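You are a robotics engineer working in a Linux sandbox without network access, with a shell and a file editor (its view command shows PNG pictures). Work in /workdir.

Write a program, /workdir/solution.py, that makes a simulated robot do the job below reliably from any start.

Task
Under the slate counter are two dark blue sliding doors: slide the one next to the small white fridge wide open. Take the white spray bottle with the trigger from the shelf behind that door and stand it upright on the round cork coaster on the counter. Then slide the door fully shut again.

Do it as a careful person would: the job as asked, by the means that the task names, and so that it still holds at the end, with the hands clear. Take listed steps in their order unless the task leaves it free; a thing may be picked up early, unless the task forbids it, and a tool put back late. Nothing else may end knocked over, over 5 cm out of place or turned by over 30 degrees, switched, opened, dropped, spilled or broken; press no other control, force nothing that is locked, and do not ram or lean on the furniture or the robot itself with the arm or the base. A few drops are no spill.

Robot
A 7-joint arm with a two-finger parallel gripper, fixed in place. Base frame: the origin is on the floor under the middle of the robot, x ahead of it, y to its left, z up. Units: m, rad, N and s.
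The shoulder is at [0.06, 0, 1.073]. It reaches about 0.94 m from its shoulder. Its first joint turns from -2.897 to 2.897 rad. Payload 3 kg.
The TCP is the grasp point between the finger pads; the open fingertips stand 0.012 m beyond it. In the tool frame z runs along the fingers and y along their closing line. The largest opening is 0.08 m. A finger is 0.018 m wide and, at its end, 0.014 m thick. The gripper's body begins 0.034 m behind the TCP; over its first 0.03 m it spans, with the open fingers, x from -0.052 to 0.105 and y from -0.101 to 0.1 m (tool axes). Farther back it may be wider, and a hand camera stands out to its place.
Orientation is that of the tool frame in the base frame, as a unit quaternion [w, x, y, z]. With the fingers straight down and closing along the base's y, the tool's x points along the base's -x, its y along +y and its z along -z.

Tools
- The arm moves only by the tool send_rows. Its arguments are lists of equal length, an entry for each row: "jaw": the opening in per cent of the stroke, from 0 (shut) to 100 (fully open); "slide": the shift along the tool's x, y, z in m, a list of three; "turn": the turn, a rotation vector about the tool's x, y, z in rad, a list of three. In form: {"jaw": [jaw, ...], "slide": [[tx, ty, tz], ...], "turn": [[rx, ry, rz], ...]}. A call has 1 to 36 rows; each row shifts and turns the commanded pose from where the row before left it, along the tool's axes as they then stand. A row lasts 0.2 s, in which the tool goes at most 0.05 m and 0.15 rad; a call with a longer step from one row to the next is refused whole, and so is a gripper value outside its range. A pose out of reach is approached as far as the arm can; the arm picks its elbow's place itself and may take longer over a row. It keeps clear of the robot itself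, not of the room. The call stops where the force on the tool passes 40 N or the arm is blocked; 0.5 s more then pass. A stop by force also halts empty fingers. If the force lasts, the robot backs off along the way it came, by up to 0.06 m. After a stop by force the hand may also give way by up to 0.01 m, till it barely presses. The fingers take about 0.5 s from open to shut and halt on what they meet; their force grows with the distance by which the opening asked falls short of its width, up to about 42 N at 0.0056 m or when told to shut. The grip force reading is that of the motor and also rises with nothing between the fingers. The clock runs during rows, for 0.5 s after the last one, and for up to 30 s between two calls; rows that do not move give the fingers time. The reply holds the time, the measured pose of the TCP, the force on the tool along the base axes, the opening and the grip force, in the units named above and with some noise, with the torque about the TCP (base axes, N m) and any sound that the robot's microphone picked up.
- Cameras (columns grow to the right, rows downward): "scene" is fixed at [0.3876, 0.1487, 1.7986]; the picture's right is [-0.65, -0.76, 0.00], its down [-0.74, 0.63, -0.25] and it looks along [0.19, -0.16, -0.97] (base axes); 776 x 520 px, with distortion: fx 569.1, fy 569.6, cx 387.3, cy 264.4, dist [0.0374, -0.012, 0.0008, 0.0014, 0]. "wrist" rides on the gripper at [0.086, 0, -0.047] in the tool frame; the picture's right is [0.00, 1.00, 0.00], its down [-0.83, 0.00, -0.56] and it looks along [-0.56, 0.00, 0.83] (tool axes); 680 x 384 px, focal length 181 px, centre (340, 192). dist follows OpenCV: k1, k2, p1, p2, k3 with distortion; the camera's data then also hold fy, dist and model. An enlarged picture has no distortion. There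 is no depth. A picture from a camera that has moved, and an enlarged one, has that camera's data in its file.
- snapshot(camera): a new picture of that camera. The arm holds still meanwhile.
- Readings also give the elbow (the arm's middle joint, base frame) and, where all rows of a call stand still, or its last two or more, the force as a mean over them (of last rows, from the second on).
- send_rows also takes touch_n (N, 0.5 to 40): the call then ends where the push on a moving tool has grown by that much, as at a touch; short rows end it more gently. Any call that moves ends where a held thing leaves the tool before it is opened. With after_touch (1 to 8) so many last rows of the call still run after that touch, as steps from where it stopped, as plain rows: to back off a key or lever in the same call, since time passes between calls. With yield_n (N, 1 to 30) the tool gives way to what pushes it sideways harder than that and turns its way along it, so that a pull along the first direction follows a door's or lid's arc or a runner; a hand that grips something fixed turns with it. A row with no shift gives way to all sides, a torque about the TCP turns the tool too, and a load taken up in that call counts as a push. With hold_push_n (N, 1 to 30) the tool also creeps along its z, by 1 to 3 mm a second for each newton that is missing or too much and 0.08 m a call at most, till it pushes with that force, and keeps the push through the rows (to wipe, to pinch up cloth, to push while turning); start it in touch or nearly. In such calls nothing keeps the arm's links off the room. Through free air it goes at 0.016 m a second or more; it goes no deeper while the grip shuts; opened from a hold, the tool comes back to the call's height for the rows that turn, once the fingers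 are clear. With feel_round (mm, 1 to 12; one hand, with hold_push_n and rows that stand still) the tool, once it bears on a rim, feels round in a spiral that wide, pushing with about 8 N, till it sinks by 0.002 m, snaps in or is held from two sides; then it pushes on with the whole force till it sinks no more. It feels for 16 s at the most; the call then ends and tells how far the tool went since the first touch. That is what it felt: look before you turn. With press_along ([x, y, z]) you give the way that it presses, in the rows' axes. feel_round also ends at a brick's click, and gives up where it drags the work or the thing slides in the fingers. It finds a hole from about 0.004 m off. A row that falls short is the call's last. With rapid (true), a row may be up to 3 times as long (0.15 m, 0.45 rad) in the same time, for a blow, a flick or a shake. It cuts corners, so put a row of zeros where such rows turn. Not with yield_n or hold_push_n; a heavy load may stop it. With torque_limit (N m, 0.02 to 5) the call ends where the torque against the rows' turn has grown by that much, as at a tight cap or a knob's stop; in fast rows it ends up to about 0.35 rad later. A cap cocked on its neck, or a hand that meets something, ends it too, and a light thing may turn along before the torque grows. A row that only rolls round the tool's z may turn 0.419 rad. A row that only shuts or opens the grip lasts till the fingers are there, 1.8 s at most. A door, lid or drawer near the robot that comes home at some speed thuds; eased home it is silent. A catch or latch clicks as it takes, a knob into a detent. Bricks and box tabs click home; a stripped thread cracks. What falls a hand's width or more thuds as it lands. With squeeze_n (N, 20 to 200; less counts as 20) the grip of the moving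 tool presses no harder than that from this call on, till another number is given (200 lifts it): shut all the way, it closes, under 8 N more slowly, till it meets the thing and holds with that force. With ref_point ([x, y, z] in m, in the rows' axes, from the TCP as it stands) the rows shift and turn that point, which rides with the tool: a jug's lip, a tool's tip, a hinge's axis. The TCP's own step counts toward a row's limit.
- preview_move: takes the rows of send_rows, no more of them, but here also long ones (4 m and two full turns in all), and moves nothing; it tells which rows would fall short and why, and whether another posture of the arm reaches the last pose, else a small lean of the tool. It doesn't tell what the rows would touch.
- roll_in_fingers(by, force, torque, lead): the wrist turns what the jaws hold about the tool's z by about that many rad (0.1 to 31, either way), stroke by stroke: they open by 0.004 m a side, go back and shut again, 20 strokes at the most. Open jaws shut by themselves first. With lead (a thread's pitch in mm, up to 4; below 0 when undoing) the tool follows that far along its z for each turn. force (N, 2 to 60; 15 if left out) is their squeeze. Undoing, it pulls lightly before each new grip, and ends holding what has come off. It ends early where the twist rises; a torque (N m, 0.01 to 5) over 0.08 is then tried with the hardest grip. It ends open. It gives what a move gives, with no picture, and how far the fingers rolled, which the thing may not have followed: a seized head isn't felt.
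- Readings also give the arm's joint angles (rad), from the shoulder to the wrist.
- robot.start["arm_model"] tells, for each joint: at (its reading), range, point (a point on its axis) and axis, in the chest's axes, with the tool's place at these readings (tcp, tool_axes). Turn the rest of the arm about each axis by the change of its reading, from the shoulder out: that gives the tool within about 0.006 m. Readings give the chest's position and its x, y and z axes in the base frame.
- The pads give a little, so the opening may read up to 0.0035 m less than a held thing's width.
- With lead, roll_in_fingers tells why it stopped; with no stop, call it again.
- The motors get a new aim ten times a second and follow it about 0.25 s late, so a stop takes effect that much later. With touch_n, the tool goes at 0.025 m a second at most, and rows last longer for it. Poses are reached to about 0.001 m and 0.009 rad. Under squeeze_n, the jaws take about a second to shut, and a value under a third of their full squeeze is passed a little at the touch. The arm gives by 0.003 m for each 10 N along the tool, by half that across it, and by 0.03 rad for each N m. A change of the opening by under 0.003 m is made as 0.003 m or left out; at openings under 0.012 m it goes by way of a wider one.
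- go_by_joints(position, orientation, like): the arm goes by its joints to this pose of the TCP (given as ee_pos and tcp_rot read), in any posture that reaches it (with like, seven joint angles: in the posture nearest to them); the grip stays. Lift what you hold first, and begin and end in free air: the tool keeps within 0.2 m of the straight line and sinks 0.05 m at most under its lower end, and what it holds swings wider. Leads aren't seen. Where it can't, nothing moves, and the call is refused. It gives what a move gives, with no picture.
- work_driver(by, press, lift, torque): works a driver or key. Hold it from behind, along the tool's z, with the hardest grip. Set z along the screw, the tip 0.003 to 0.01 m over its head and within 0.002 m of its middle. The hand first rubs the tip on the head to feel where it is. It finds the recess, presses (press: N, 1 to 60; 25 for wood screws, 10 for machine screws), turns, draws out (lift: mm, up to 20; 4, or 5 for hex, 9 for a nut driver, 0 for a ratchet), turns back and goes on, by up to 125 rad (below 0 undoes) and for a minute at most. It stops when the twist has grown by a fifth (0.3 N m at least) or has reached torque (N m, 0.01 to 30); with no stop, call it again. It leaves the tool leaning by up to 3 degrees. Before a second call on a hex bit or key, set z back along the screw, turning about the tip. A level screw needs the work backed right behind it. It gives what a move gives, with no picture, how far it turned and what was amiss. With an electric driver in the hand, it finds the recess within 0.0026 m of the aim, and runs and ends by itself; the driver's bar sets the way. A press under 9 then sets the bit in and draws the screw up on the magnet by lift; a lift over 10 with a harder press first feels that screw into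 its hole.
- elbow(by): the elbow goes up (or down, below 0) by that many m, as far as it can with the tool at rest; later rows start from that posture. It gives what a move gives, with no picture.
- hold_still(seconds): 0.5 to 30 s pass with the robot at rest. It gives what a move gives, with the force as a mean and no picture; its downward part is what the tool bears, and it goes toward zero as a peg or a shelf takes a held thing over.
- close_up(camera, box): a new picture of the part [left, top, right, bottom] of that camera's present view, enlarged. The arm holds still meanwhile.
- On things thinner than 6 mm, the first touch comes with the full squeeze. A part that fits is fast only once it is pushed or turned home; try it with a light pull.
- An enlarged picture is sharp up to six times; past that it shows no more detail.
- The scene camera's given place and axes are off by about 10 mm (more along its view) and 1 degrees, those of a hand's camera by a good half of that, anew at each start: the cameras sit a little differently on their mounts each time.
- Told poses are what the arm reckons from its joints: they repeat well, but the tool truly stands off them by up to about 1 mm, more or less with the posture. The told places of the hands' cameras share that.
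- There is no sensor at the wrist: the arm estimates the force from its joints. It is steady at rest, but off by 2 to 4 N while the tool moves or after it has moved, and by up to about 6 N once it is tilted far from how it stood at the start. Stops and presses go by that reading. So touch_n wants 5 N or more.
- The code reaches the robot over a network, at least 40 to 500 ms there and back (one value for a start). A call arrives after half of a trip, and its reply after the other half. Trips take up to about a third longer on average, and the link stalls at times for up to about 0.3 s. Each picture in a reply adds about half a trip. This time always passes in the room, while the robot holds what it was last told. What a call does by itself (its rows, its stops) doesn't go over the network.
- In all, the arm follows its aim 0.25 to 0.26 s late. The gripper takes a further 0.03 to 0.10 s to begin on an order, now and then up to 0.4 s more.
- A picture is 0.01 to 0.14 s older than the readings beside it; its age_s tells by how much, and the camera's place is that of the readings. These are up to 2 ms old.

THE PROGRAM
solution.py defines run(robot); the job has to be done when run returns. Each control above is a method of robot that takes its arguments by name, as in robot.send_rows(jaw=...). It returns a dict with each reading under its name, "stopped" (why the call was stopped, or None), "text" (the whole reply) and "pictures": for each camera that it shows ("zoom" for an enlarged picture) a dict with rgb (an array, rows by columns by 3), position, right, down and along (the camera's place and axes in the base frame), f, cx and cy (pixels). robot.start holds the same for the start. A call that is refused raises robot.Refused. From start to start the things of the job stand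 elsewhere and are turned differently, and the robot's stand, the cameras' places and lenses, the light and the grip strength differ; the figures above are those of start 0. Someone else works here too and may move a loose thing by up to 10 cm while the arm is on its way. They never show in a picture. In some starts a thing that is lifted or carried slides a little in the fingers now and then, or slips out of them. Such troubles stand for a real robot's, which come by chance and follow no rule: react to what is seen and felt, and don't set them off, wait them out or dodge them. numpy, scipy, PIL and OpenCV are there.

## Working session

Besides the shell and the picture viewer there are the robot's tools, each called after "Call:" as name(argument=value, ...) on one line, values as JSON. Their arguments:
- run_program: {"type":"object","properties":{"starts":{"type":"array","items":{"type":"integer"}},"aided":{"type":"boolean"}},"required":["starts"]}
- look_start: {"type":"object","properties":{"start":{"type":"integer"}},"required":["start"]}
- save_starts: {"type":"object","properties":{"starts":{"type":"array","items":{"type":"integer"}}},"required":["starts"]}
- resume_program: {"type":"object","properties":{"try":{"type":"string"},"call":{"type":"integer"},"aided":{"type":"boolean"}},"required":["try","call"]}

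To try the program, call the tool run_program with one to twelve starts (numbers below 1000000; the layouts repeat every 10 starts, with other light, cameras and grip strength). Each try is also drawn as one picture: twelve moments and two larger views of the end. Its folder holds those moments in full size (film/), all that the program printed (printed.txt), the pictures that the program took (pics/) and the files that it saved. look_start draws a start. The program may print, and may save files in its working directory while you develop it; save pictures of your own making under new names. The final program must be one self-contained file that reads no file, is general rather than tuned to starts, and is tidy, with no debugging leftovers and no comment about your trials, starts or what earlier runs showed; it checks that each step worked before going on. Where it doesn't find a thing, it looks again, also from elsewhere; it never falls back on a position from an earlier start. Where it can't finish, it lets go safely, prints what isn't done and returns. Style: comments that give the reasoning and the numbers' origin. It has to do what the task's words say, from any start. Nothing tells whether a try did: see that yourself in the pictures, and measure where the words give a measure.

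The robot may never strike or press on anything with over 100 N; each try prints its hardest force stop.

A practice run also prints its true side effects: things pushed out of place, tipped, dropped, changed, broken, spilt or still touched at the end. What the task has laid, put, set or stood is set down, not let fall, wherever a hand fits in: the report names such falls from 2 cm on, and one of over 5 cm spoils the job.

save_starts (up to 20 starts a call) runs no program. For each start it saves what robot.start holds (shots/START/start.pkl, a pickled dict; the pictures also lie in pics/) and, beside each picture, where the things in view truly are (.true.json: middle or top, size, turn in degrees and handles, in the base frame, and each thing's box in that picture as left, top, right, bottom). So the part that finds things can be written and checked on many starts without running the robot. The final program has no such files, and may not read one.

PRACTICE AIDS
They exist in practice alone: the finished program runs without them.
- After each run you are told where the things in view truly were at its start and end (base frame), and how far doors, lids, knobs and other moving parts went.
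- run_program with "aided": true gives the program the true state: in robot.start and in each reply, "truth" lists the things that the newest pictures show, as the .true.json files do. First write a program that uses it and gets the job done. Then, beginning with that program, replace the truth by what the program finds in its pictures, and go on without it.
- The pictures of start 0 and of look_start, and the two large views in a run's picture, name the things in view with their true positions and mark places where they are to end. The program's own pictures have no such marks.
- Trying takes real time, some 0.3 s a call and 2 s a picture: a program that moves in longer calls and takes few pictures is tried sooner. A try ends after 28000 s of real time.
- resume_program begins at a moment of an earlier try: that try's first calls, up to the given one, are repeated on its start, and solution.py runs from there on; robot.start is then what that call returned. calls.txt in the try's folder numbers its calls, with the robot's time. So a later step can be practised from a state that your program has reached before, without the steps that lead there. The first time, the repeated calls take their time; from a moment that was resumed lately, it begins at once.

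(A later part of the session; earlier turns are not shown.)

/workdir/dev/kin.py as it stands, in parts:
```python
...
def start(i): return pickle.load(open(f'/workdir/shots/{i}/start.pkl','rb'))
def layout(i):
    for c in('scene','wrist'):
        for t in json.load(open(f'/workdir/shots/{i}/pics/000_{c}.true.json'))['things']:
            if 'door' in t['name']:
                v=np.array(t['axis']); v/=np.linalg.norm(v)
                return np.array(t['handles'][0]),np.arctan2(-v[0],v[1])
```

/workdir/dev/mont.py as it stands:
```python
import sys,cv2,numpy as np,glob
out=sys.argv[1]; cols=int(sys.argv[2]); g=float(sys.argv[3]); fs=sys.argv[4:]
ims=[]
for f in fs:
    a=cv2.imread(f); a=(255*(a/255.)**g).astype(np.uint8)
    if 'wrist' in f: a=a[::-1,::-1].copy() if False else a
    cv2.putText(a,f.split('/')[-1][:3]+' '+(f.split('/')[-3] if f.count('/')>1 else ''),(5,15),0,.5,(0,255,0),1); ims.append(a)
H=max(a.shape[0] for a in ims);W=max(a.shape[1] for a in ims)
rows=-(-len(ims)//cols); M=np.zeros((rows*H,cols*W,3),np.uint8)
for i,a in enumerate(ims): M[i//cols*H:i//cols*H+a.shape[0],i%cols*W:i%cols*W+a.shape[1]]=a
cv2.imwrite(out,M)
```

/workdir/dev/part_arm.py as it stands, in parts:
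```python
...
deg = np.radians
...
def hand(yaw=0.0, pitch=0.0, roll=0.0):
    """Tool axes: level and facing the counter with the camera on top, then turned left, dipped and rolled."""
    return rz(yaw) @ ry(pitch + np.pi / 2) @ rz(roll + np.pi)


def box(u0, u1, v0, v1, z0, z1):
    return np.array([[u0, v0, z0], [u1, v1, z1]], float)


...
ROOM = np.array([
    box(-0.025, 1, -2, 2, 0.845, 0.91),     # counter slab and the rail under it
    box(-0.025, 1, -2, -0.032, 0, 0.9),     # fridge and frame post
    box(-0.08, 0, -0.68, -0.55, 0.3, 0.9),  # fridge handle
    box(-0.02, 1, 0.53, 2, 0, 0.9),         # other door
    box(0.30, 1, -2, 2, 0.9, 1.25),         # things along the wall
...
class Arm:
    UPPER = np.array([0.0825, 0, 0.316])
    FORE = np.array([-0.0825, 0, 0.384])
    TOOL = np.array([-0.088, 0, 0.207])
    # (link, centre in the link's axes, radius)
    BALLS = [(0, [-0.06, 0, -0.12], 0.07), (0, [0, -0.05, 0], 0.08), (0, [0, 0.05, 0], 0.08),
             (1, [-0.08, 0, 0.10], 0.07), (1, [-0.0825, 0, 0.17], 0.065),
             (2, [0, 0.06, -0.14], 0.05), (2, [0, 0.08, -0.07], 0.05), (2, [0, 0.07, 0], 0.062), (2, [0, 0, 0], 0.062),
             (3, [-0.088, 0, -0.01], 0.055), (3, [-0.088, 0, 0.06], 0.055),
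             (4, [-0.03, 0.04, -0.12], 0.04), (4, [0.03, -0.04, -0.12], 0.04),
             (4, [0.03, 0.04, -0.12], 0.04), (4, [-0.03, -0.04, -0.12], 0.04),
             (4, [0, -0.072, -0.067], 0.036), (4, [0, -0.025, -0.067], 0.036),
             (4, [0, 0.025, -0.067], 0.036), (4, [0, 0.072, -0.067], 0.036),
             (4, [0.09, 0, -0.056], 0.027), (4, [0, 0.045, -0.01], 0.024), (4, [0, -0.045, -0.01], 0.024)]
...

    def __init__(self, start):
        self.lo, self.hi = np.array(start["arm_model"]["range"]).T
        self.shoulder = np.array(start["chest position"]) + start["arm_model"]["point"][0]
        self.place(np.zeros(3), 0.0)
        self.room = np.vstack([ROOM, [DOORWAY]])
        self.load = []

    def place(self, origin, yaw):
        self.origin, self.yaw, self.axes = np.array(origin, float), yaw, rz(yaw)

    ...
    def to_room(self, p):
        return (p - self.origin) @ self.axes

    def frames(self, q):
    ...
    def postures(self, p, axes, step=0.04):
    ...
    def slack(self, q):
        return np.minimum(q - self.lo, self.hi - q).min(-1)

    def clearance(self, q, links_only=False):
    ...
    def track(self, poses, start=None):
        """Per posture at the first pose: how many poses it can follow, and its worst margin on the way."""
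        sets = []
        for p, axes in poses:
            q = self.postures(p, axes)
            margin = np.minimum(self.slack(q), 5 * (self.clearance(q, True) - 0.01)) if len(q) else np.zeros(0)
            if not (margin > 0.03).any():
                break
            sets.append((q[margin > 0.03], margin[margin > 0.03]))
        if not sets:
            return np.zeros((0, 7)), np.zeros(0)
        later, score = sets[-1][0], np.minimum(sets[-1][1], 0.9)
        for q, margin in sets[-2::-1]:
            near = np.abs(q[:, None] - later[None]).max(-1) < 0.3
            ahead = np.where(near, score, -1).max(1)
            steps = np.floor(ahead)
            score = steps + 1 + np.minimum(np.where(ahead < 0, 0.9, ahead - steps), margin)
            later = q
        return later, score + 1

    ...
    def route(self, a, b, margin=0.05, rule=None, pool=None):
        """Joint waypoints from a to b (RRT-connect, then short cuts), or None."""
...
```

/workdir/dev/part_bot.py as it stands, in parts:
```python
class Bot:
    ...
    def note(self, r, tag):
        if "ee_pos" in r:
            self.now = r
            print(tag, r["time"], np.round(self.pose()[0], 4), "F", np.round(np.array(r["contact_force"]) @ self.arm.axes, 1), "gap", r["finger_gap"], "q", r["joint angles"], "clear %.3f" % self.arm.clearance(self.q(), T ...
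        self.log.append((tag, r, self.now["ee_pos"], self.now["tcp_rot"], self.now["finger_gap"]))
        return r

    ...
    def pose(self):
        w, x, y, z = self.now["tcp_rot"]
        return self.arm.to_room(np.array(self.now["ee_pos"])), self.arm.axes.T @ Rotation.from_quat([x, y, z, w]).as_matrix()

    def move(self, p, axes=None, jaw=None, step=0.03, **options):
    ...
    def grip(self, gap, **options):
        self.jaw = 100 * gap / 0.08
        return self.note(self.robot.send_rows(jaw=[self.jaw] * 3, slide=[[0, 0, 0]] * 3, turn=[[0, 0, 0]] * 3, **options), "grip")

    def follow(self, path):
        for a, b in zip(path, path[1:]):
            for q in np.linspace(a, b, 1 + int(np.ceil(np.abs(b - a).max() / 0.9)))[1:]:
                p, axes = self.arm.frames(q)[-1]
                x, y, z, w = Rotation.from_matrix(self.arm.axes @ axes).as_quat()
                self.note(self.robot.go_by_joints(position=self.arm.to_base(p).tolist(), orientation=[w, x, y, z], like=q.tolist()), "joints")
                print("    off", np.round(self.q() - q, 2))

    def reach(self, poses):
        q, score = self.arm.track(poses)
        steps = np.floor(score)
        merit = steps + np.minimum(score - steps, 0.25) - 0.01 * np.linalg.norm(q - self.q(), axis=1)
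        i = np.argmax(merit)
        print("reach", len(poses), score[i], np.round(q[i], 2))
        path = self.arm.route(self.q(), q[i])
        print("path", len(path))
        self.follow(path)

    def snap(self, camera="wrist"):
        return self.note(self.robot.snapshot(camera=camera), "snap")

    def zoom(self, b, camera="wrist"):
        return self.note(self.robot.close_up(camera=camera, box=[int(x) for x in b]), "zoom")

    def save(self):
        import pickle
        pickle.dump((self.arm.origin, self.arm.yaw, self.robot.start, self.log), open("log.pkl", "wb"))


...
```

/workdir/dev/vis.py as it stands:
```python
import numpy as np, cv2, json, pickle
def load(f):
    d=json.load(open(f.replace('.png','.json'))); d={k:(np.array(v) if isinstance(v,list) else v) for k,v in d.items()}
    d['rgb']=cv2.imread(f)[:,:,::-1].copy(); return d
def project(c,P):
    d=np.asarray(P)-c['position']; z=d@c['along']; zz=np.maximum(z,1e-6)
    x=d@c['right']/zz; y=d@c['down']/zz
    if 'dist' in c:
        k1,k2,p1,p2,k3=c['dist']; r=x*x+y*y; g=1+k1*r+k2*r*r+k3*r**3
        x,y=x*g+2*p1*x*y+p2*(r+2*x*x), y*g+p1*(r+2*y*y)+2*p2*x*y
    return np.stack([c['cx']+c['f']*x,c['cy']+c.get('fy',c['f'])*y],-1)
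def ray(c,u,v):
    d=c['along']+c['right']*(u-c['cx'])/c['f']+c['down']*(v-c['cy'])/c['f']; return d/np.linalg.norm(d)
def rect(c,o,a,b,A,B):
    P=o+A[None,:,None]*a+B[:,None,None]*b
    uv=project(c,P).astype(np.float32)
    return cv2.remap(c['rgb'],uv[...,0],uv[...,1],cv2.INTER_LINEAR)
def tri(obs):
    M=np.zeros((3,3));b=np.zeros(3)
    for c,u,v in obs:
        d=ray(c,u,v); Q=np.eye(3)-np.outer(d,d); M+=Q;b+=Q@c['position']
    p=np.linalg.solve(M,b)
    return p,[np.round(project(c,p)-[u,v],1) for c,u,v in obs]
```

```bash
cd /workdir/dev; tail -n 14 ../runs/006_start4/printed.txt | head -0; grep -v "^ *$" ../runs/006_start4/printed.txt | head -20 | cut -c1-170; python3 -c "
from vis import *; from scipy.spatial.transform import Rotation as Rot
L=pickle.load(open('../runs/004_start0/log.pkl','rb')); o=[]
last=None;k=0
for t,r in L:
    if 'ee_pos' in r: last=r
    if t=='zoom':
        w,x,y,z=last['tcp_rot']; R=Rot.from_quat([x,y,z,w]).as_matrix(); p=np.array(last['ee_pos']); c=r['pictures']['zoom']
        print(k,(c['position']-p)@R)
        if k in(1,3):
            A=np.arange(0.04,-0.3,-0.0005); B=np.arange(0.14,-0.12,-0.0005)
            im=rect(c,p,R[:,2],R[:,0] if k==1 else R[:,1],A,B)
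            for t in range(-280,40,20): x=int((40-t)*2); cv2.line(im,(x,0),(x,10),(255,255,0)); cv2.putText(im,str(t),(x-12,22),0,.35,(255,255,0))
            for t in range(-120,140,20): y=int((140-t)*2); cv2.line(im,(0,y),(10,y),(255,255,0)); cv2.putText(im,str(t),(12,y+4),0,.4,(255,255,0))
            o.append((255*(im/255.)**.7).astype(np.uint8))
        k+=1
cv2.imwrite('m.png',np.hstack(o)[:,:,::-1])
"
cat > an1.py <<'EOF'
exec(open('part_arm.py').read())
from kin import start, layout
np.set_printoptions(precision=2,suppress=True,linewidth=200)
B={0:(.198,.119),1:(.232,.119),2:(.213,.138),3:(.212,.132),5:(.195,.118),6:(.22,.12),8:(.22,.12),9:(.212,.105)}
for i,(u,v) in B.items():
    A=Arm(start(i)); h,yaw=layout(i); A.place(h*[1,1,0],yaw); A.room=ROOM
    S=A.to_room(A.shoulder); print(i,S,'radial',np.degrees(np.arctan2(v-S[1],u-S[0])).round())
    for pitch in (0,5,10,15,20):
        o=''
        for y in (-20,-10,0,10,20):
            q=A.postures(np.array([u,v,.633]),hand(deg(y),deg(pitch)),.02)
            if len(q):
                c=A.clearance(q,True); m=np.minimum(A.slack(q),5*c); k=m.argmax(); o+='  s%.2f c%.3f q4 %.2f'%(A.slack(q)[k],c[k],q[k,3])
            else: o+='  '+'-'*20
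        print('   %2d'%pitch,o)
EOF
python3 an1.py
```

```text
reach 1 1.8994080287938875 [-0.27 -0.14  0.32  2.12  0.03  0.8   0.03]
path 2
joints 1.6 [3.0000e-04 2.5020e-01 1.1499e+00] F [-1.6  1.6  0.5] gap 0.0801 q [-0.206, -0.129, 0.257, 2.117, 0.012, 0.806, 0.049] clear 0.192  
    off [ 0.07  0.01 -0.06 -0.   -0.02  0.01  0.02]
reach 1 1.1950000000000005 [-1.07  1.48  0.41  2.39  2.23  1.66 -0.81]
path 5
joints 3.7 [-0.0893  0.5179  1.223 ] F [0.7 2.3 0.7] gap 0.0801 q [0.023, -0.239, 0.543, 2.053, -0.195, 0.876, -0.459] clear 0.116  
    off [-0. -0.  0.  0. -0.  0. -0.]
joints 5.2 [-0.167   0.4641  0.9498] F [1.1 2.2 2.7] gap 0.0801 q [-0.037, 0.218, 0.592, 2.115, -0.099, 1.253, -0.332] clear 0.143  
    off [ 0.01 -0.   -0.01  0.    0.   -0.   -0.  ]
joints 6.7 [-0.3457  0.4287  0.8424] F [1.2 2.3 1.3] gap 0.0801 q [-0.134, 0.681, 0.679, 2.176, -0.012, 1.632, -0.194] clear 0.068  
    off [-0.01  0.    0.02  0.   -0.01 -0.    0.01]
joints 8.0 [-0.4018  0.4562  0.8527] F [-0.1  1.8  0.9] gap 0.0801 q [-0.218, 0.894, 0.611, 2.218, 0.375, 1.737, -0.239] clear 0.089  
    off [-0.    0.    0.   -0.   -0.    0.    0.01]
[]
Traceback (most recent call last):
0 [-0.59837524  0.22650646 -0.07304503]
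1 [-0.22477992 -0.5982     -0.07472944]
2 [ 0.59853561 -0.22389739 -0.07846714]
3 [ 0.59721535 -0.22385516 -0.07806871]
0 [-0.58  0.22  1.07] radial -7.0
    0   s0.10 c0.016 q4 1.10  s0.12 c0.027 q4 1.16  s0.05 c0.009 q4 1.15  s0.21 c-0.006 q4 1.12  s0.02 c-0.017 q4 1.09
    5   s0.07 c0.008 q4 1.17  s0.12 c0.021 q4 1.17  s0.16 c0.003 q4 1.16  s0.23 c-0.009 q4 1.13  s0.22 c-0.021 q4 1.07
   10   s0.04 c0.005 q4 1.18  s0.09 c0.017 q4 1.16  s0.17 c-0.001 q4 1.16  s0.22 c-0.016 q4 1.11  s0.18 c-0.029 q4 1.06
   15   s0.02 c-0.004 q4 1.17  s0.06 c0.014 q4 1.14  s0.19 c-0.008 q4 1.12  s0.18 c-0.023 q4 1.08  s0.03 c-0.033 q4 1.03
   20   s0.03 c-0.008 q4 1.15  s0.03 c-0.063 q4 1.05  s0.18 c-0.013 q4 1.07  s0.13 c-0.028 q4 1.02  s0.09 c-0.049 q4 1.02
1 [-0.5   0.38  1.07] radial -19.0
    0   s0.10 c0.020 q4 1.21  s0.07 c0.018 q4 1.17  s0.05 c0.005 q4 1.12  s0.05 c-0.013 q4 1.05  s0.09 c-0.034 q4 0.95
    5   s0.10 c0.021 q4 1.22  s0.07 c0.015 q4 1.17  s0.04 c0.001 q4 1.12  s0.07 c-0.020 q4 1.08  s0.16 c-0.046 q4 1.01
   10   s0.10 c0.020 q4 1.22  s0.07 c0.010 q4 1.16  s0.05 c-0.009 q4 1.12  s0.12 c-0.031 q4 1.10  s0.06 c-0.035 q4 1.04
   15   s0.08 c0.020 q4 1.20  s0.04 c0.010 q4 1.12  s0.03 c-0.013 q4 1.09  s0.11 c-0.037 q4 1.10  s0.02 c-0.046 q4 1.08
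   20   s0.04 c0.023 q4 1.16  s0.02 c0.007 q4 1.07  s0.02 c-0.022 q4 1.05  s0.17 c-0.055 q4 1.10  s0.03 c-0.060 q4 1.11
2 [-0.5  -0.04  1.07] radial 14.0
    0   s0.16 c0.018 q4 1.26  s0.10 c0.017 q4 1.32  s0.04 c0.005 q4 1.36  s0.04 c-0.003 q4 1.40  s0.04 c-0.006 q4 1.43
    5   s0.18 c0.011 q4 1.29  s0.07 c0.001 q4 1.33  s0.04 c-0.013 q4 1.36  s0.02 c-0.020 q4 1.41  s0.02 c-0.021 q4 1.45
   10   s0.04 c0.013 q4 1.31  s0.05 c-0.016 q4 1.32  s0.04 c-0.031 q4 1.36  s0.02 c-0.035 q4 1.40  s0.02 c-0.035 q4 1.45
   15   s0.06 c-0.003 q4 1.31  s0.40 c-0.031 q4 1.40  s0.27 c-0.044 q4 1.43  s0.03 c-0.049 q4 1.39  s0.03 c-0.048 q4 1.45
   20   s0.06 c-0.014 q4 1.32  s0.43 c-0.041 q4 1.39  s0.19 c-0.051 q4 1.43  s0.03 c-0.061 q4 1.37  s0.02 c-0.070 q4 1.43
3 [-0.63  0.37  1.07] radial -16.0
    0   --------------------  --------------------  --------------------  --------------------  --------------------
    5   --------------------  --------------------  --------------------  --------------------  --------------------
   10   --------------------  --------------------  --------------------  --------------------  --------------------
   15   --------------------  --------------------  --------------------  --------------------  --------------------
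   20   --------------------  --------------------  --------------------  --------------------  --------------------
5 [-0.63  0.27  1.07] radial -10.0
    0   --------------------  --------------------  --------------------  --------------------  --------------------
    5   --------------------  --------------------  --------------------  --------------------  --------------------
   10   --------------------  --------------------  --------------------  --------------------  --------------------
   15   --------------------  --------------------  --------------------  --------------------  --------------------
   20   --------------------  --------------------  --------------------  --------------------  --------------------
6 [-0.6   0.13  1.07] radial -0.0
    0   s0.07 c0.026 q4 0.81  s0.06 c0.011 q4 0.85  s0.03 c0.003 q4 0.87  s0.09 c-0.012 q4 0.86  s0.05 c-0.021 q4 0.82
    5   s0.12 c0.018 q4 0.86  s0.09 c0.003 q4 0.86  s0.05 c-0.007 q4 0.89  s0.10 c-0.018 q4 0.86  s0.04 c-0.027 q4 0.87
   10   s0.10 c0.013 q4 0.89  s0.03 c-0.005 q4 0.89  s0.03 c-0.010 q4 0.88  s0.10 c-0.023 q4 0.84  s0.04 c-0.031 q4 0.79
   15   s0.07 c0.013 q4 0.89  s0.04 c-0.009 q4 0.86  s0.03 c-0.015 q4 0.83  s0.07 c-0.027 q4 0.78  s0.04 c-0.038 q4 0.77
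   20   s0.09 c0.015 q4 0.88  s0.03 c-0.010 q4 0.81  s0.02 c-0.021 q4 0.72  s0.03 c-0.032 q4 0.68  s0.03 c-0.052 q4 0.73
8 [-0.55  0.23  1.07] radial -8.0
    0   s0.04 c0.028 q4 1.22  s0.13 c0.016 q4 1.22  s0.17 c-0.006 q4 1.20  s0.18 c-0.022 q4 1.15  s0.15 c-0.034 q4 1.08
    5   s0.04 c0.031 q4 1.24  s0.13 c0.012 q4 1.23  s0.19 c-0.011 q4 1.21  s0.18 c-0.026 q4 1.16  s0.15 c-0.037 q4 1.10
   10   s0.04 c-0.022 q4 1.24  s0.09 c0.008 q4 1.23  s0.18 c-0.015 q4 1.19  s0.18 c-0.029 q4 1.15  s0.11 c-0.038 q4 1.10
   15   s0.03 c-0.025 q4 1.23  s0.03 c0.005 q4 1.21  s0.18 c-0.018 q4 1.17  s0.16 c-0.033 q4 1.12  s0.12 c-0.045 q4 1.10
   20   s0.02 c-0.026 q4 1.21  s0.03 c-0.063 q4 1.13  s0.17 c-0.021 q4 1.12  s0.11 c-0.036 q4 1.07  s0.12 c-0.054 q4 1.09
9 [-0.58  0.27  1.07] radial -12.0
    0   s0.05 c0.008 q4 0.97  s0.10 c0.024 q4 0.97  s0.11 c0.006 q4 0.93  s0.10 c-0.006 q4 0.87  s0.03 c-0.013 q4 0.76
    5   s0.03 c0.045 q4 0.99  s0.11 c0.020 q4 0.97  s0.12 c0.003 q4 0.94  s0.10 c-0.010 q4 0.88  s0.03 c-0.019 q4 0.78
   10   s0.03 c-0.007 q4 0.98  s0.11 c0.015 q4 0.96  s0.10 c-0.004 q4 0.92  s0.05 c-0.018 q4 0.87  s0.05 c-0.034 q4 0.82
   15   s0.03 c-0.019 q4 0.95  s0.09 c0.011 q4 0.92  s0.06 c-0.009 q4 0.86  s0.04 c-0.032 q4 0.85  s0.11 c-0.052 q4 0.84
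   20   s0.03 c-0.026 q4 0.90  s0.04 c0.005 q4 0.85  s0.03 c-0.018 q4 0.78  s0.06 c-0.050 q4 0.83  s0.03 c-0.061 q4 0.85
```

View /workdir/dev/m.png

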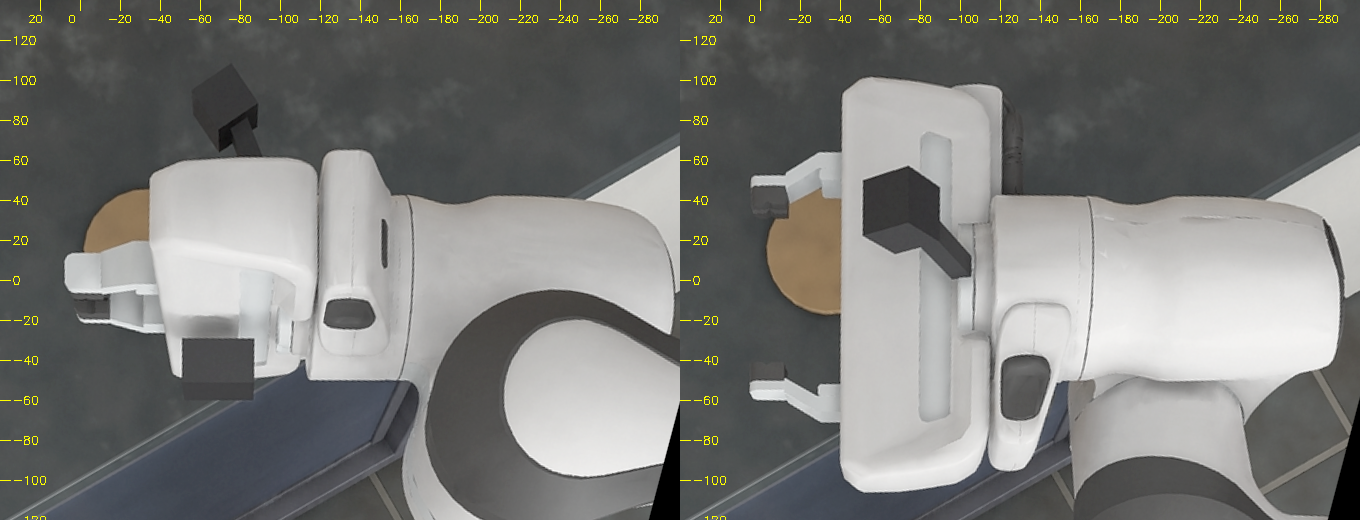

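```bash
cd /workdir/dev; sed -i 's/^            print(tag, r\["time"\]/            say(tag, r["time"]/; s/print("    off"/say("    off"/; s/print("reach"/say("reach"/; s/print("path"/say("path"/' part_bot.py
cat >> part_bot.py <<'EOF'


def say(*a):
    with open("trace.txt", "a") as f:
        print(*a, file=f)


def resumed(robot, origin, yaw):
    robot.start.setdefault("arm_model", {"range": [[-2.86234, 2.86234], [-1.72788, 1.72788], [-2.86234, 2.86234], [0.10472, 3.03687], [-2.86234, 2.86234], [-0.57596, 3.12414], [-3.64774, 2.07694]], "point": [[0.06, 0, 0]]})
    b = Bot(robot); b.arm.place(origin, yaw); b.arm.room = ROOM
    np.set_printoptions(precision=4, suppress=True, linewidth=200)
    return b


P = lambda u, v, z=0.6: np.array([u, v, z])
EOF
cat > t3.py <<'EOF'


def run(robot):
    print(list(robot.start))
    b = resumed(robot, [0.688, -0.368, 0], 0)
    try:
        b.move(P(-0.08, 0.25, 0.68), hand(0, 0))
        b.move(P(-0.08, 0.25, 0.68), hand(0, deg(-10), deg(-90))); b.snap()
        b.move(P(-0.08, 0.25, 0.70), hand(0, deg(-10), deg(-170))); b.snap()
        b.move(P(0.03, 0.25, 0.72), hand(0, deg(-10), deg(-170))); b.snap()
        b.move(P(-0.1, 0.25, 0.79), hand(0, deg(0), deg(-170))); b.snap()
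        b.move(P(-0.08, 0.25, 0.68), hand(0, deg(0), deg(-90)))
        b.move(P(0.1, 0.2, 0.69), hand(deg(-16), deg(-8), deg(-90))); b.snap(); b.zoom([240, 60, 440, 260])
        b.move(P(0.12, 0.17, 0.64), hand(deg(-16), deg(0), deg(0))); b.snap()
    finally:
        b.save()
EOF
cat part_arm.py part_bot.py t3.py > ../solution.py; tail -3 ../runs/006_start3/calls.txt
```

```text
36 50.3 s go_by_joints
37 51.1 s go_by_joints
38 51.2 s snapshot
```

Call:
resume_program(try="runs/006_start3", call=37, aided=true)

```text
start 3: the program ran to its end; ended at 74 s after 15 calls; force stops 0; side effects: none; picture: runs/007_start3/film.png
truly, at the start (base frame, m): shelf cupboard sliding door middle [0.708, -0.08, 0.441], slid to 0.0 (shut 0.0, open 0.54); cork coaster middle [0.85, -0.11, 0.913], turned -2.0 degrees
truly, at the end (base frame, m): shelf cupboard sliding door middle [0.709, 0.46, 0.441], slid to 0.54 (shut 0.0, open 0.54); desengordurante bottle middle [0.9, -0.236, 0.575], turned -90.0 degrees; cork coaster middle [0.85, -0.11, 0.913], turned -2.0 degrees; desengordurante bottle trigger middle [0.9, -0.199, 0.665], turned to -0.0 degrees (shut 0.0, open 20.0); sponge middle [0.88, -0.075, 0.456]; sponge middle [0.88, 0.045, 0.456]; sponge middle [0.88, 0.165, 0.456]; small basket middle [1.06, -0.2, 0.985], turned 180.0 degrees; salt crock middle [1.06, -0.03, 0.945], turned 180.0 degrees
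truly, parts that move: shelf cupboard sliding door slides from 0 (shut) to 540 (open) mm: 0 at the start, 0 to 540 on the way, 540 at the end; small fridge door turns from 0 (shut) to 112 (open) degrees: 0 at the start, 0 to 0 on the way, 0 at the end; sink cupboard sliding door slides from 0 (shut) to 540 (open) mm: 0 at the start, 0 to 0 on the way, 0 at the end; desengordurante bottle trigger turns from 0 (shut) to 20 (open) degrees: -0 at the start, -0 to -0 on the way, -0 at the end
['stopped', 'text', 'time', 'ee_pos', 'tcp_rot', 'contact_force', 'torque', 'finger_gap', 'finger_force', 'joint angles', 'elbow', 'chest position', 'chest axes', 'truth', 'pictures', 'arm_model']
```

```bash
cd /workdir; cut -c1-200 runs/007_start3/trace.txt; P=runs/007_start3/pics; ls $P | grep png | tr '\n' ' '; python3 dev/mont.py dev/m.png 2 0.6 $(ls $P/*.png | tail -n 7)
```

```text
move 52.7 [-0.0804  0.2509  0.6793] F [ 3.3 -0.4 -1.9] gap 0.0798 q [-0.894, 1.166, 0.394, 2.14, 2.461, 1.438, -0.361] clear 0.151  
move 56.5 [-0.0802  0.2491  0.6797] F [ 4.  -1.3 -3.4] gap 0.0798 q [-0.606, 1.189, 0.164, 2.094, 2.564, 1.784, -1.78] clear 0.156  
move 60.1 [-0.0793  0.2502  0.7006] F [ 3.6 -0.6 -2.4] gap 0.0798 q [-0.548, 1.114, 0.133, 2.157, 2.628, 1.798, -3.129] clear 0.153  
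move 61.7 [0.0299 0.2501 0.72  ] F [ 5.  -0.1 -1.5] gap 0.0798 q [-0.548, 1.145, 0.251, 1.88, 2.676, 1.527, -3.112] clear 0.118  
move 63.5 [-0.101   0.2501  0.7898] F [ 3.1 -0.8 -1.5] gap 0.0798 q [-0.651, 0.723, 0.232, 2.45, 2.672, 1.52, -3.117] clear 0.139  
move 67.2 [-0.0786  0.2499  0.6802] F [ 3.3 -0.7 -1.8] gap 0.0798 q [-0.892, 1.161, 0.394, 2.138, 2.463, 1.433, -1.923] clear 0.151  
move 69.2 [0.0998 0.2006 0.6896] F [ 2.1 -0.4 -2.7] gap 0.0798 q [-0.764, 1.45, 0.572, 1.504, 2.7, 1.281, -2.004] clear 0.078  
move 73.4 [0.12   0.1691 0.6403] F [ 2.  -0.6 -1.7] gap 0.0798 q [-0.838, 1.662, 0.733, 1.22, 2.569, 0.962, -0.482] clear 0.081  
050_wrist.png 053_wrist.png 055_wrist.png 057_wrist.png 061_wrist.png 062_zoom.png 065_wrist.png 
```

View /workdir/dev/m.png

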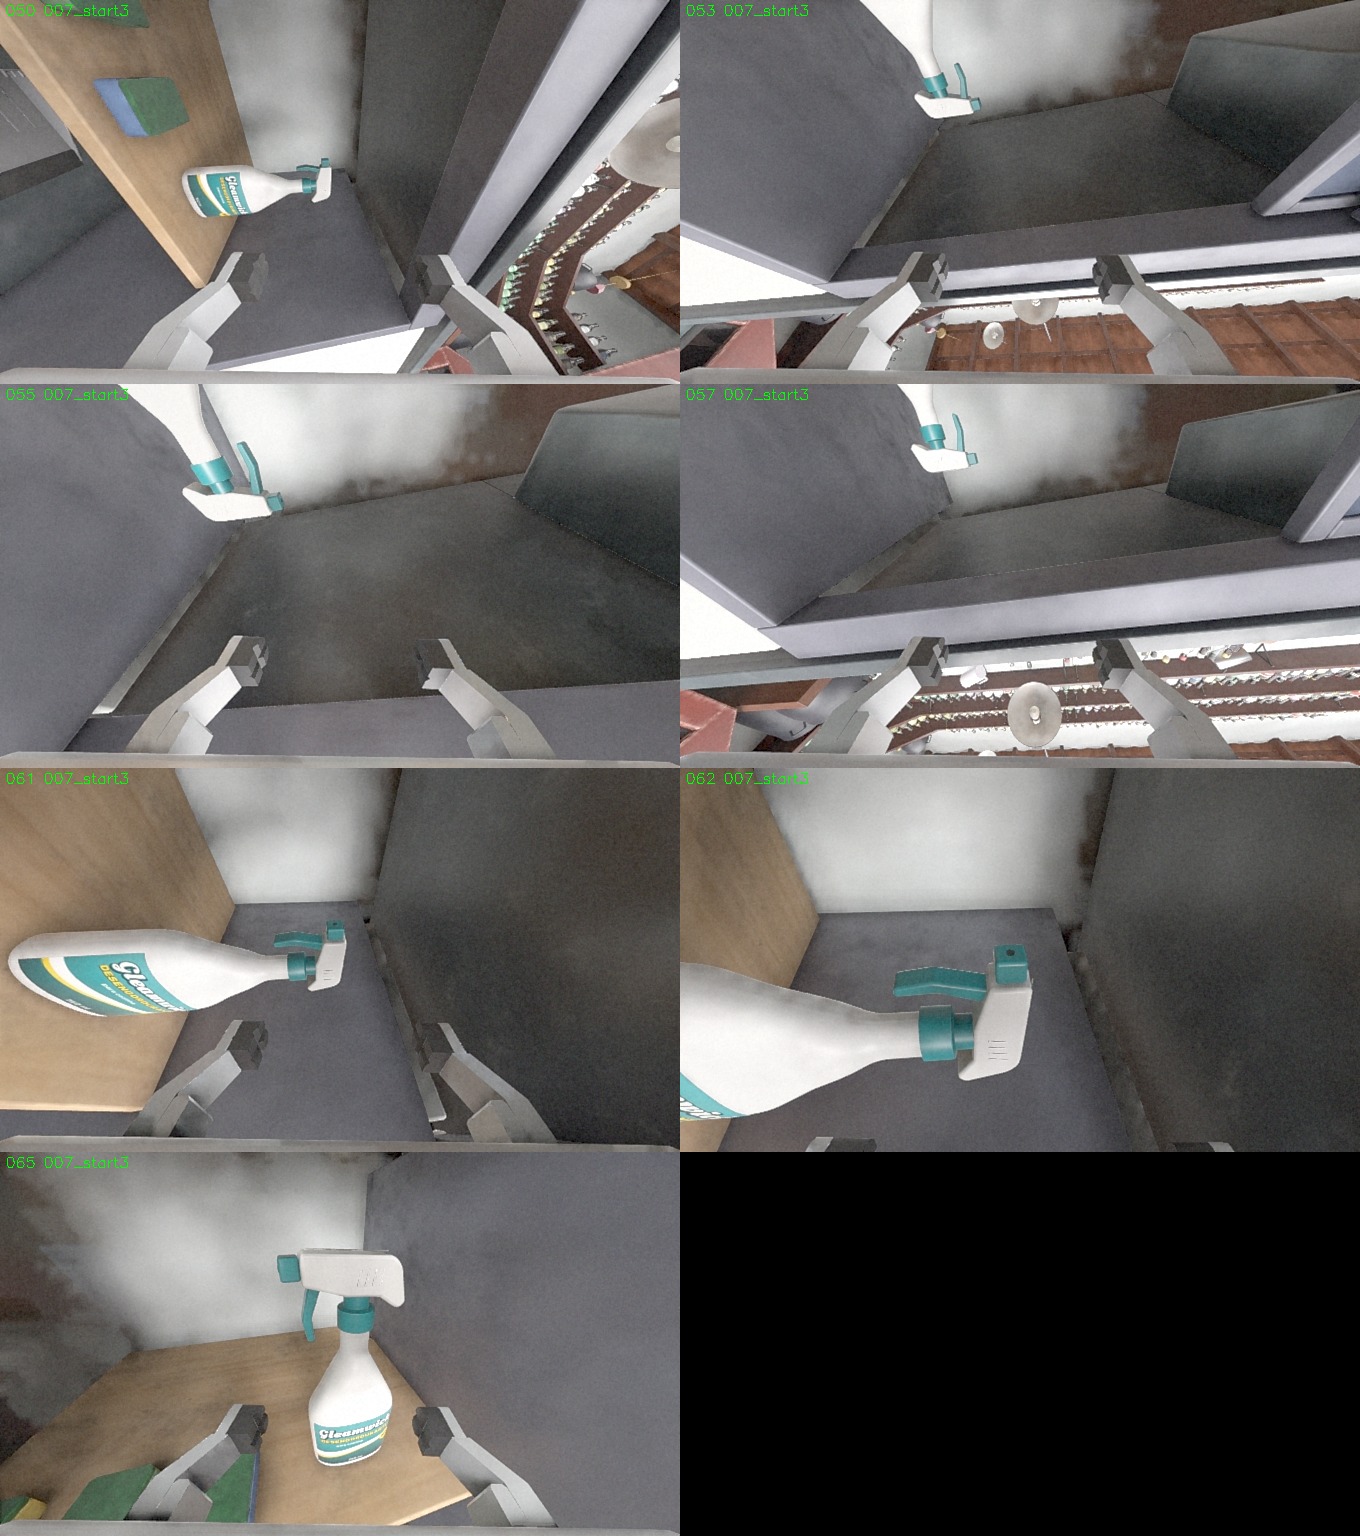

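```bash
cd /workdir/dev; python3 -c "
from vis import *
np.set_printoptions(precision=4,suppress=True)
P='../runs/007_start3/pics/'; L=lambda n:load(P+n+'.png'); o=np.array([.688,-.368,0])
a,b,c,d,e=L('053_wrist'),L('057_wrist'),L('050_wrist'),L('055_wrist'),L('065_wrist')
for nm,obs in (('front',[(a,150,283),(b,98,242),(c,412,323)]),('back',[(a,173,249),(b,135,214),(d,90,332)]),('top',[(b,120,274),(c,432,330)]),('door',[(a,586,214),(b,613,158)]),('shelf',[(c,200,288),(e,472,345)])):
    p,r=tri(obs); print(nm,p-o,r)
"
```

```text
front [-0.0198 -0.0217  0.8148] [array([-0.4,  1.5]), array([-1.2,  1. ]), array([-1.3, -1.7])]
back [ 0.0376 -0.0383  0.8217] [array([-2.2, -0.8]), array([2.6, 0.2]), array([0. , 1.7])]
top [-0.0528  0.0339  0.8218] [array([-4.4, -4. ]), array([ 3.9, -0.1])]
door [0.0131 0.5163 0.8191] [array([-5.2, -0.8]), array([ 6.8, -0.4])]
shelf [0.0996 0.0001 0.4438] [array([-1.3, -3.5]), array([7. , 2.5])]
```

```bash
cd /workdir/dev; python3 - <<'EOF'
s=open('part_arm.py').read()
a=s.index('    BALLS = ['); b=s.index('    def __init__(self, start)')
s=s[:a]+'''    BALLS = [(0, [-0.07, 0, -0.11], 0.065), (0, [0, -0.055, 0], 0.068), (0, [0, 0, 0], 0.068), (0, [0, 0.055, 0], 0.068),
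             (1, [-0.07, 0, 0.09], 0.062), (2, [0, 0, -0.22], 0.06), (2, [0, 0.04, -0.17], 0.048),
             (2, [0, 0.07, -0.115], 0.04), (2, [0, 0.082, -0.06], 0.046),
             (2, [0, 0.075, 0], 0.057), (2, [0, 0.035, 0], 0.057), (2, [0, -0.008, 0], 0.055),
             (3, [-0.088, 0, -0.04], 0.048), (3, [-0.088, 0, 0.01], 0.05), (3, [-0.088, 0, 0.06], 0.05),
             (4, [0.04, -0.045, -0.125], 0.036),
             (4, [0, -0.072, -0.067], 0.038), (4, [0, -0.025, -0.067], 0.038),
             (4, [0, 0.025, -0.067], 0.038), (4, [0, 0.072, -0.067], 0.038),
             (4, [0.088, 0, -0.066], 0.024), (4, [0, 0.045, -0.01], 0.024), (4, [0, -0.045, -0.01], 0.024)]
    LINKS = 16

'''+s[b:]
s=s.replace('box(-0.025, 1, -2, 2, 0.845, 0.91),     # counter slab and the rail under it','box(-0.025, 1, -2, 2, 0.87, 0.91),      # counter slab\n    box(-0.02, 0.04, -2, 2, 0.825, 0.9),    # rail under it')
open('part_arm.py','w').write(s)
EOF
python3 -c "
from vis import *; from scipy.spatial.transform import Rotation as Rot
exec(open('part_arm.py').read())
from kin import start
A=Arm(start(0)); L=pickle.load(open('../runs/004_start0/log.pkl','rb')); o=[]
for t,r in L:
    if 'ee_pos' in r: last=r
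    if t=='zoom':
        c=r['pictures']['zoom']; im=c['rgb'].copy(); F=A.frames(last['joint angles'])
        for k,cc,rad in A.BALLS:
            p=F[k][0]+F[k][1]@np.array(cc,float); u,v=project(c,p); z=(p-c['position'])@c['along']
            if z>0.2: cv2.circle(im,(int(u),int(v)),int(rad*c['f']/z),(255,0,0))
        o.append(im)
cv2.imwrite('m.png',np.hstack([o[0],o[2]])[:,:,::-1])
"
cat > an2.py <<'EOF'
exec(open('part_arm.py').read())
from kin import start, layout
np.set_printoptions(precision=2,suppress=True,linewidth=200)
def table(i,p,rolls,pitches,yaws):
    A=Arm(start(i)); h,yaw=layout(i); A.place(h*[1,1,0],yaw); A.room=ROOM
    for roll in rolls:
      for pitch in pitches:
        o=''
        for y in yaws:
            q=A.postures(np.array(p),hand(deg(y),deg(pitch),deg(roll)),.01)
            if len(q):
                c=A.clearance(q,True); m=np.minimum(A.slack(q),5*c); k=m.argmax(); o+='  s%.2f c%.3f q4 %.2f'%(A.slack(q)[k],c[k],q[k,3])
            else: o+='  '+'-'*20
        print(i,roll,'%3d'%pitch,o)
table(3,[.209,.132+.056,.702],[-90],(-15,-10,-5,0),(-40,-30,-20,-10,0,10))
table(5,[.192,.118+.056,.702],[-90],(-5,0),(-40,-30,-20,-10,0,10))
table(5,[.191,.115,.659],[0],(-5,0,5),(-40,-30,-20,-10,0,10))
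for i,(u,v) in {0:(.198,.119),1:(.232,.119),2:(.213,.138),6:(.22,.12),8:(.22,.12),9:(.212,.105)}.items():
    table(i,[u-.002,v-.003,.63],[0],(0,),(-40,-30,-20,-10,0,10))
EOF
python3 an2.py
```

```text
3 -90 -15   --------------------  --------------------  --------------------  --------------------  --------------------  --------------------
3 -90 -10   --------------------  --------------------  s0.07 c0.014 q4 0.70  s0.06 c0.012 q4 0.72  s0.03 c-0.004 q4 0.65  --------------------
3 -90  -5   --------------------  s0.04 c0.002 q4 0.72  s0.02 c0.004 q4 0.78  s0.02 c-0.001 q4 0.75  s0.02 c-0.011 q4 0.70  s0.02 c-0.025 q4 0.60
3 -90   0   s0.02 c-0.004 q4 0.67  s0.04 c-0.015 q4 0.78  s0.03 c-0.012 q4 0.80  s0.02 c-0.018 q4 0.76  s0.02 c-0.021 q4 0.71  s0.03 c-0.041 q4 0.65
5 -90  -5   s0.07 c0.012 q4 0.93  s0.04 c0.004 q4 1.04  s0.06 c0.011 q4 1.09  s0.03 c0.007 q4 1.07  s0.03 c0.001 q4 1.03  s0.02 c-0.007 q4 0.99
5 -90   0   s0.03 c-0.003 q4 1.00  s0.03 c-0.012 q4 1.08  s0.03 c-0.001 q4 1.11  s0.02 c-0.008 q4 1.08  s0.03 c-0.016 q4 1.04  s0.03 c-0.020 q4 1.00
5 0  -5   --------------------  s0.03 c0.044 q4 0.70  s0.07 c0.037 q4 0.78  s0.05 c0.040 q4 0.80  s0.07 c0.014 q4 0.77  --------------------
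5 0   0   --------------------  s0.10 c0.026 q4 0.78  s0.12 c0.021 q4 0.83  s0.08 c0.023 q4 0.84  s0.05 c0.009 q4 0.78  s0.02 c-0.013 q4 0.71
5 0   5   s0.07 c0.015 q4 0.69  s0.07 c0.011 q4 0.83  s0.03 c0.005 q4 0.85  s0.04 c0.008 q4 0.82  s0.03 c-0.001 q4 0.77  s0.02 c-0.026 q4 0.73
0 0   0   s0.13 c0.024 q4 1.02  s0.12 c0.025 q4 1.05  s0.12 c0.021 q4 1.15  s0.12 c0.026 q4 1.16  s0.11 c0.011 q4 1.16  s0.22 c-0.005 q4 1.12
1 0   0   s0.03 c-0.033 q4 1.19  s0.06 c0.025 q4 1.22  s0.12 c0.023 q4 1.21  s0.09 c0.019 q4 1.17  s0.05 c0.006 q4 1.11  s0.05 c-0.015 q4 1.04
2 0   0   s0.10 c0.019 q4 1.01  s0.15 c0.026 q4 1.17  s0.15 c0.024 q4 1.27  s0.09 c0.013 q4 1.32  s0.03 c-0.001 q4 1.36  s0.02 c-0.010 q4 1.40
6 0   0   --------------------  --------------------  s0.07 c0.034 q4 0.82  s0.07 c0.014 q4 0.87  s0.03 c0.000 q4 0.88  s0.09 c-0.011 q4 0.86
8 0   0   s0.03 c0.002 q4 1.11  s0.03 c0.006 q4 1.09  s0.05 c0.036 q4 1.22  s0.10 c0.021 q4 1.22  s0.19 c-0.002 q4 1.20  s0.18 c-0.020 q4 1.15
9 0   0   s0.06 c0.023 q4 0.81  s0.12 c0.023 q4 0.92  s0.07 c0.015 q4 0.96  s0.10 c0.024 q4 0.96  s0.12 c0.007 q4 0.94  s0.10 c-0.006 q4 0.87
```

View /workdir/dev/m.png

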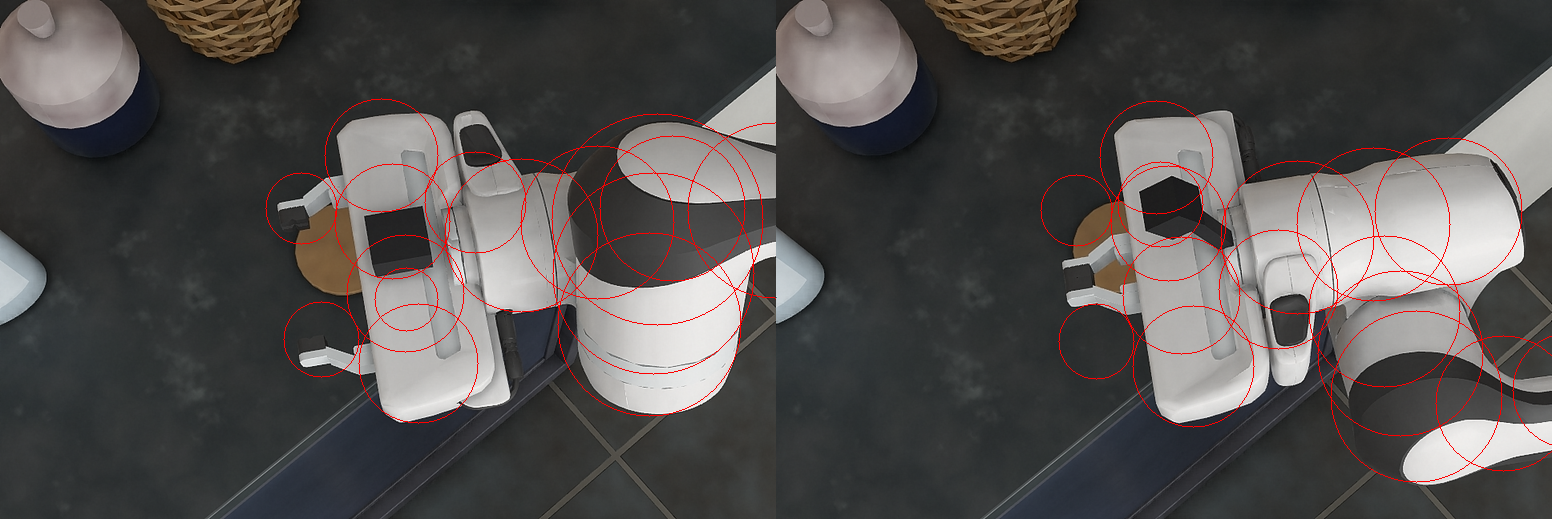

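```bash
cd /workdir/dev; python3 - <<'EOF'
s=open('part_arm.py').read()
s=s.replace("5 * (self.clearance(q, True) - 0.01))","5 * self.clearance(q, True))")
open('part_arm.py','w').write(s)
EOF
cat > t4.py <<'EOF'


def bt(b, r):
    for t in r["truth"]:
        if t["name"] == "desengordurante bottle":
            say("BOTTLE", b.arm.to_room(np.array(t["centre"])), t["yaw"], t["tilt"], t["foot_top_z"])
        if "trigger" in t["name"]:
            say("TRIGGER", t["now"])


def run(robot):
    b = resumed(robot, [0.688, -0.368, 0], 0)
    try:
        b.move(P(-0.08, 0.25, 0.66), hand(0, 0))
        b.move(P(-0.08, 0.25, 0.66), hand(0, 0, deg(-90)))
        b.move(P(0.07, 0.25, 0.70), hand(0, deg(0), deg(-90)))
        b.move(P(0.07, 0.25, 0.75), touch_n=5, step=0.002)
        b.move(P(0.07, 0.25, 0.68))
        b.move(P(0.03, 0.23, 0.67), hand(deg(-15), deg(-10), deg(-90)))
        b.grip(0.032)
        R = hand(deg(-15), deg(-10), deg(-90))
        g = P(0.208, 0.132 + 0.0555, 0.701)
        poses = [(g - d * R[:, 2], R) for d in (0.1, 0.08, 0.06, 0.04, 0.02, 0)]
        q, score = b.arm.track(poses); i = np.argmax(score); say(score[i], q[i])
        b.follow(b.arm.route(b.q(), q[i], 0.01))
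        b.snap()
        for d in (0.05, 0.025, 0):
            b.move(g - d * R[:, 2], R, touch_n=6, step=0.005); b.snap()
        b.grip(0); bt(b, b.snap())
        b.note(robot.hold_still(seconds=0.6), "still")
        b.move(b.pose()[0] + [-0.003, 0, 0.008], step=0.002); bt(b, b.snap())
        b.note(robot.hold_still(seconds=0.6), "still"); say(b.now["torque"])
        b.move(b.pose()[0] + [-0.06, 0, 0.0], hand(deg(-15), 0, deg(-90)), step=0.005); bt(b, b.snap())
        b.move(b.pose()[0] + [0, 0, -0.01], step=0.002, touch_n=5); bt(b, b.snap())
        b.grip(0.032); bt(b, b.snap())
    finally:
        b.save()
EOF
cat part_arm.py part_bot.py t4.py > ../solution.py
```

```text
(no output)
```

Call:
resume_program(try="runs/006_start3", call=37, aided=true)

```text
start 3: the program ran to its end; ended at 86 s after 27 calls; force stops 0; side effects: degreaser trigger is still touched; picture: runs/008_start3/film.png
truly, at the start (base frame, m): shelf cupboard sliding door middle [0.708, -0.08, 0.441], slid to 0.0 (shut 0.0, open 0.54); cork coaster middle [0.85, -0.11, 0.913], turned -2.0 degrees
truly, at the end (base frame, m): shelf cupboard sliding door middle [0.709, 0.46, 0.441], slid to 0.54 (shut 0.0, open 0.54); desengordurante bottle middle [0.856, -0.233, 0.575], turned -95.0 degrees; cork coaster middle [0.85, -0.11, 0.913], turned -2.0 degrees; desengordurante bottle trigger middle [0.86, -0.196, 0.665], turned to -0.0 degrees (shut 0.0, open 20.0); small basket middle [1.06, -0.2, 0.985], turned 180.0 degrees; salt crock middle [1.06, -0.03, 0.945], turned 180.0 degrees; salt crock lid middle [1.06, -0.03, 1.025], turned 180.0 degrees
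truly, parts that move: shelf cupboard sliding door slides from 0 (shut) to 540 (open) mm: 0 at the start, 0 to 540 on the way, 540 at the end; desengordurante bottle trigger turns from 0 (shut) to 20 (open) degrees: -0 at the start, -0 to -0 on the way, -0 at the end
```

```bash
cd /workdir; cut -c1-190 runs/008_start3/trace.txt; P=runs/008_start3/pics; python3 dev/mont.py dev/m.png 2 0.7 $(ls $P/*.png | tail -n 8 | sed -n '3,8p')
```

```text
move 52.7 [-0.0801  0.2502  0.6596] F [ 3.3 -0.1 -2.1] gap 0.0798 q [-0.88, 1.222, 0.377, 2.087, 2.445, 1.447, -0.36] clear 0.164  
move 56.5 [-0.0804  0.2503  0.6593] F [ 2.8 -0.8 -3. ] gap 0.0798 q [-0.585, 1.138, 0.168, 2.114, 2.628, 1.588, -1.754] clear 0.165  
move 58.5 [0.0703 0.2495 0.6997] F [ 2.2 -0.2 -2.7] gap 0.0798 q [-0.59, 1.19, 0.349, 1.717, 2.677, 1.204, -1.747] clear 0.067  
move 61.5 [0.0705 0.2493 0.7173] F [ 2.1  0.  -3.1] gap 0.0798 q [-0.6, 1.145, 0.358, 1.758, 2.686, 1.199, -1.747] clear 0.064 stopped in row 12: the force on the tool changed by as much as 
move 62.5 [0.0703 0.2499 0.6798] F [ 3.9  0.1 -1.6] gap 0.0798 q [-0.574, 1.244, 0.333, 1.67, 2.67, 1.216, -1.742] clear 0.076  
move 63.9 [0.0287 0.2302 0.6707] F [ 3.4 -0.8 -2.7] gap 0.0798 q [-0.808, 1.422, 0.517, 1.749, 2.662, 1.513, -2.033] clear 0.146  
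grip 65.5 [0.0287 0.2303 0.6705] F [ 3.2 -0.8 -2.7] gap 0.0315 q [-0.808, 1.422, 0.517, 1.749, 2.662, 1.513, -2.033] clear 0.146  
6.0329550776865 [-0.893   1.6474  0.781   1.3982  2.4697  1.1884 -2.1277]
joints 66.9 [0.1127 0.2135 0.6833] F [ 3.4 -0.3 -2. ] gap 0.0315 q [-0.878, 1.634, 0.763, 1.401, 2.492, 1.204, -2.122] clear 0.078  
    off [ 0.02 -0.01 -0.02  0.    0.02  0.02  0.01]
move 69.8 [0.1614 0.1997 0.693 ] F [ 3.8 -1.5 -1.8] gap 0.0315 q [-0.75, 1.677, 0.777, 1.138, 2.506, 1.077, -2.032] clear 0.041  
move 71.6 [0.1836 0.1939 0.6961] F [ 2.5  0.3 -2. ] gap 0.0315 q [-0.672, 1.71, 0.78, 0.977, 2.524, 0.998, -1.995] clear 0.028  
move 73.6 [0.2083 0.1877 0.7011] F [ 2.3  0.5 -2.2] gap 0.0315 q [-0.473, 1.723, 0.59, 0.716, 2.688, 0.922, -1.85] clear 0.019  
grip 75.1 [0.208 0.188 0.699] F [ 3.  -0.1 -3.3] gap 0.0161 q [-0.473, 1.726, 0.595, 0.712, 2.691, 0.913, -1.843] clear 0.019  
BOTTLE [0.225 0.132 0.577] -96.0 9 [0.439, 0.715]
TRIGGER -0.0
still 76.5 [0.2082 0.1877 0.6995] F [ 3.1  0.1 -3.3] gap 0.0161 q [-0.475, 1.724, 0.595, 0.712, 2.691, 0.913, -1.845] clear 0.017  
move 78.1 [0.2054 0.1876 0.7091] F [ 3.7 -0.8 -9.5] gap 0.0161 q [-0.517, 1.672, 0.604, 0.822, 2.693, 0.955, -1.876] clear 0.011  
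BOTTLE [0.223 0.13  0.587] -96.0 9 [0.449, 0.725]
TRIGGER -0.0
still 79.5 [0.2051 0.1874 0.7086] F [ 3.3 -0.9 -9.6] gap 0.0161 q [-0.517, 1.672, 0.602, 0.822, 2.693, 0.956, -1.876] clear 0.011  
[0.12, 0.12, 0.26]
move 82.1 [0.16   0.1892 0.7072] F [  3.1  -1.3 -10. ] gap 0.0161 q [-0.691, 1.48, 0.62, 1.248, 2.752, 0.986, -1.99] clear -0.002 stopped in row 11: the arm was blocked; the commanded pose i
BOTTLE [0.163 0.135 0.583] -96.0 2 [0.446, 0.719]
TRIGGER -0.0
move 84.4 [0.1607 0.1889 0.6997] F [ 3.5 -0.3 -6.4] gap 0.0161 q [-0.679, 1.499, 0.613, 1.22, 2.747, 0.986, -1.983] clear 0.003 stopped in row 6: the force on the tool changed by as much as 
BOTTLE [0.163 0.135 0.576] -96.0 2 [0.439, 0.712]
TRIGGER -0.0
grip 86.0 [0.1605 0.1886 0.7011] F [4.2 0.9 0.8] gap 0.0316 q [-0.681, 1.497, 0.613, 1.222, 2.745, 0.988, -1.981] clear 0.002  
BOTTLE [0.168 0.135 0.575] -95.0 0 [0.44, 0.71]
TRIGGER -0.0
```

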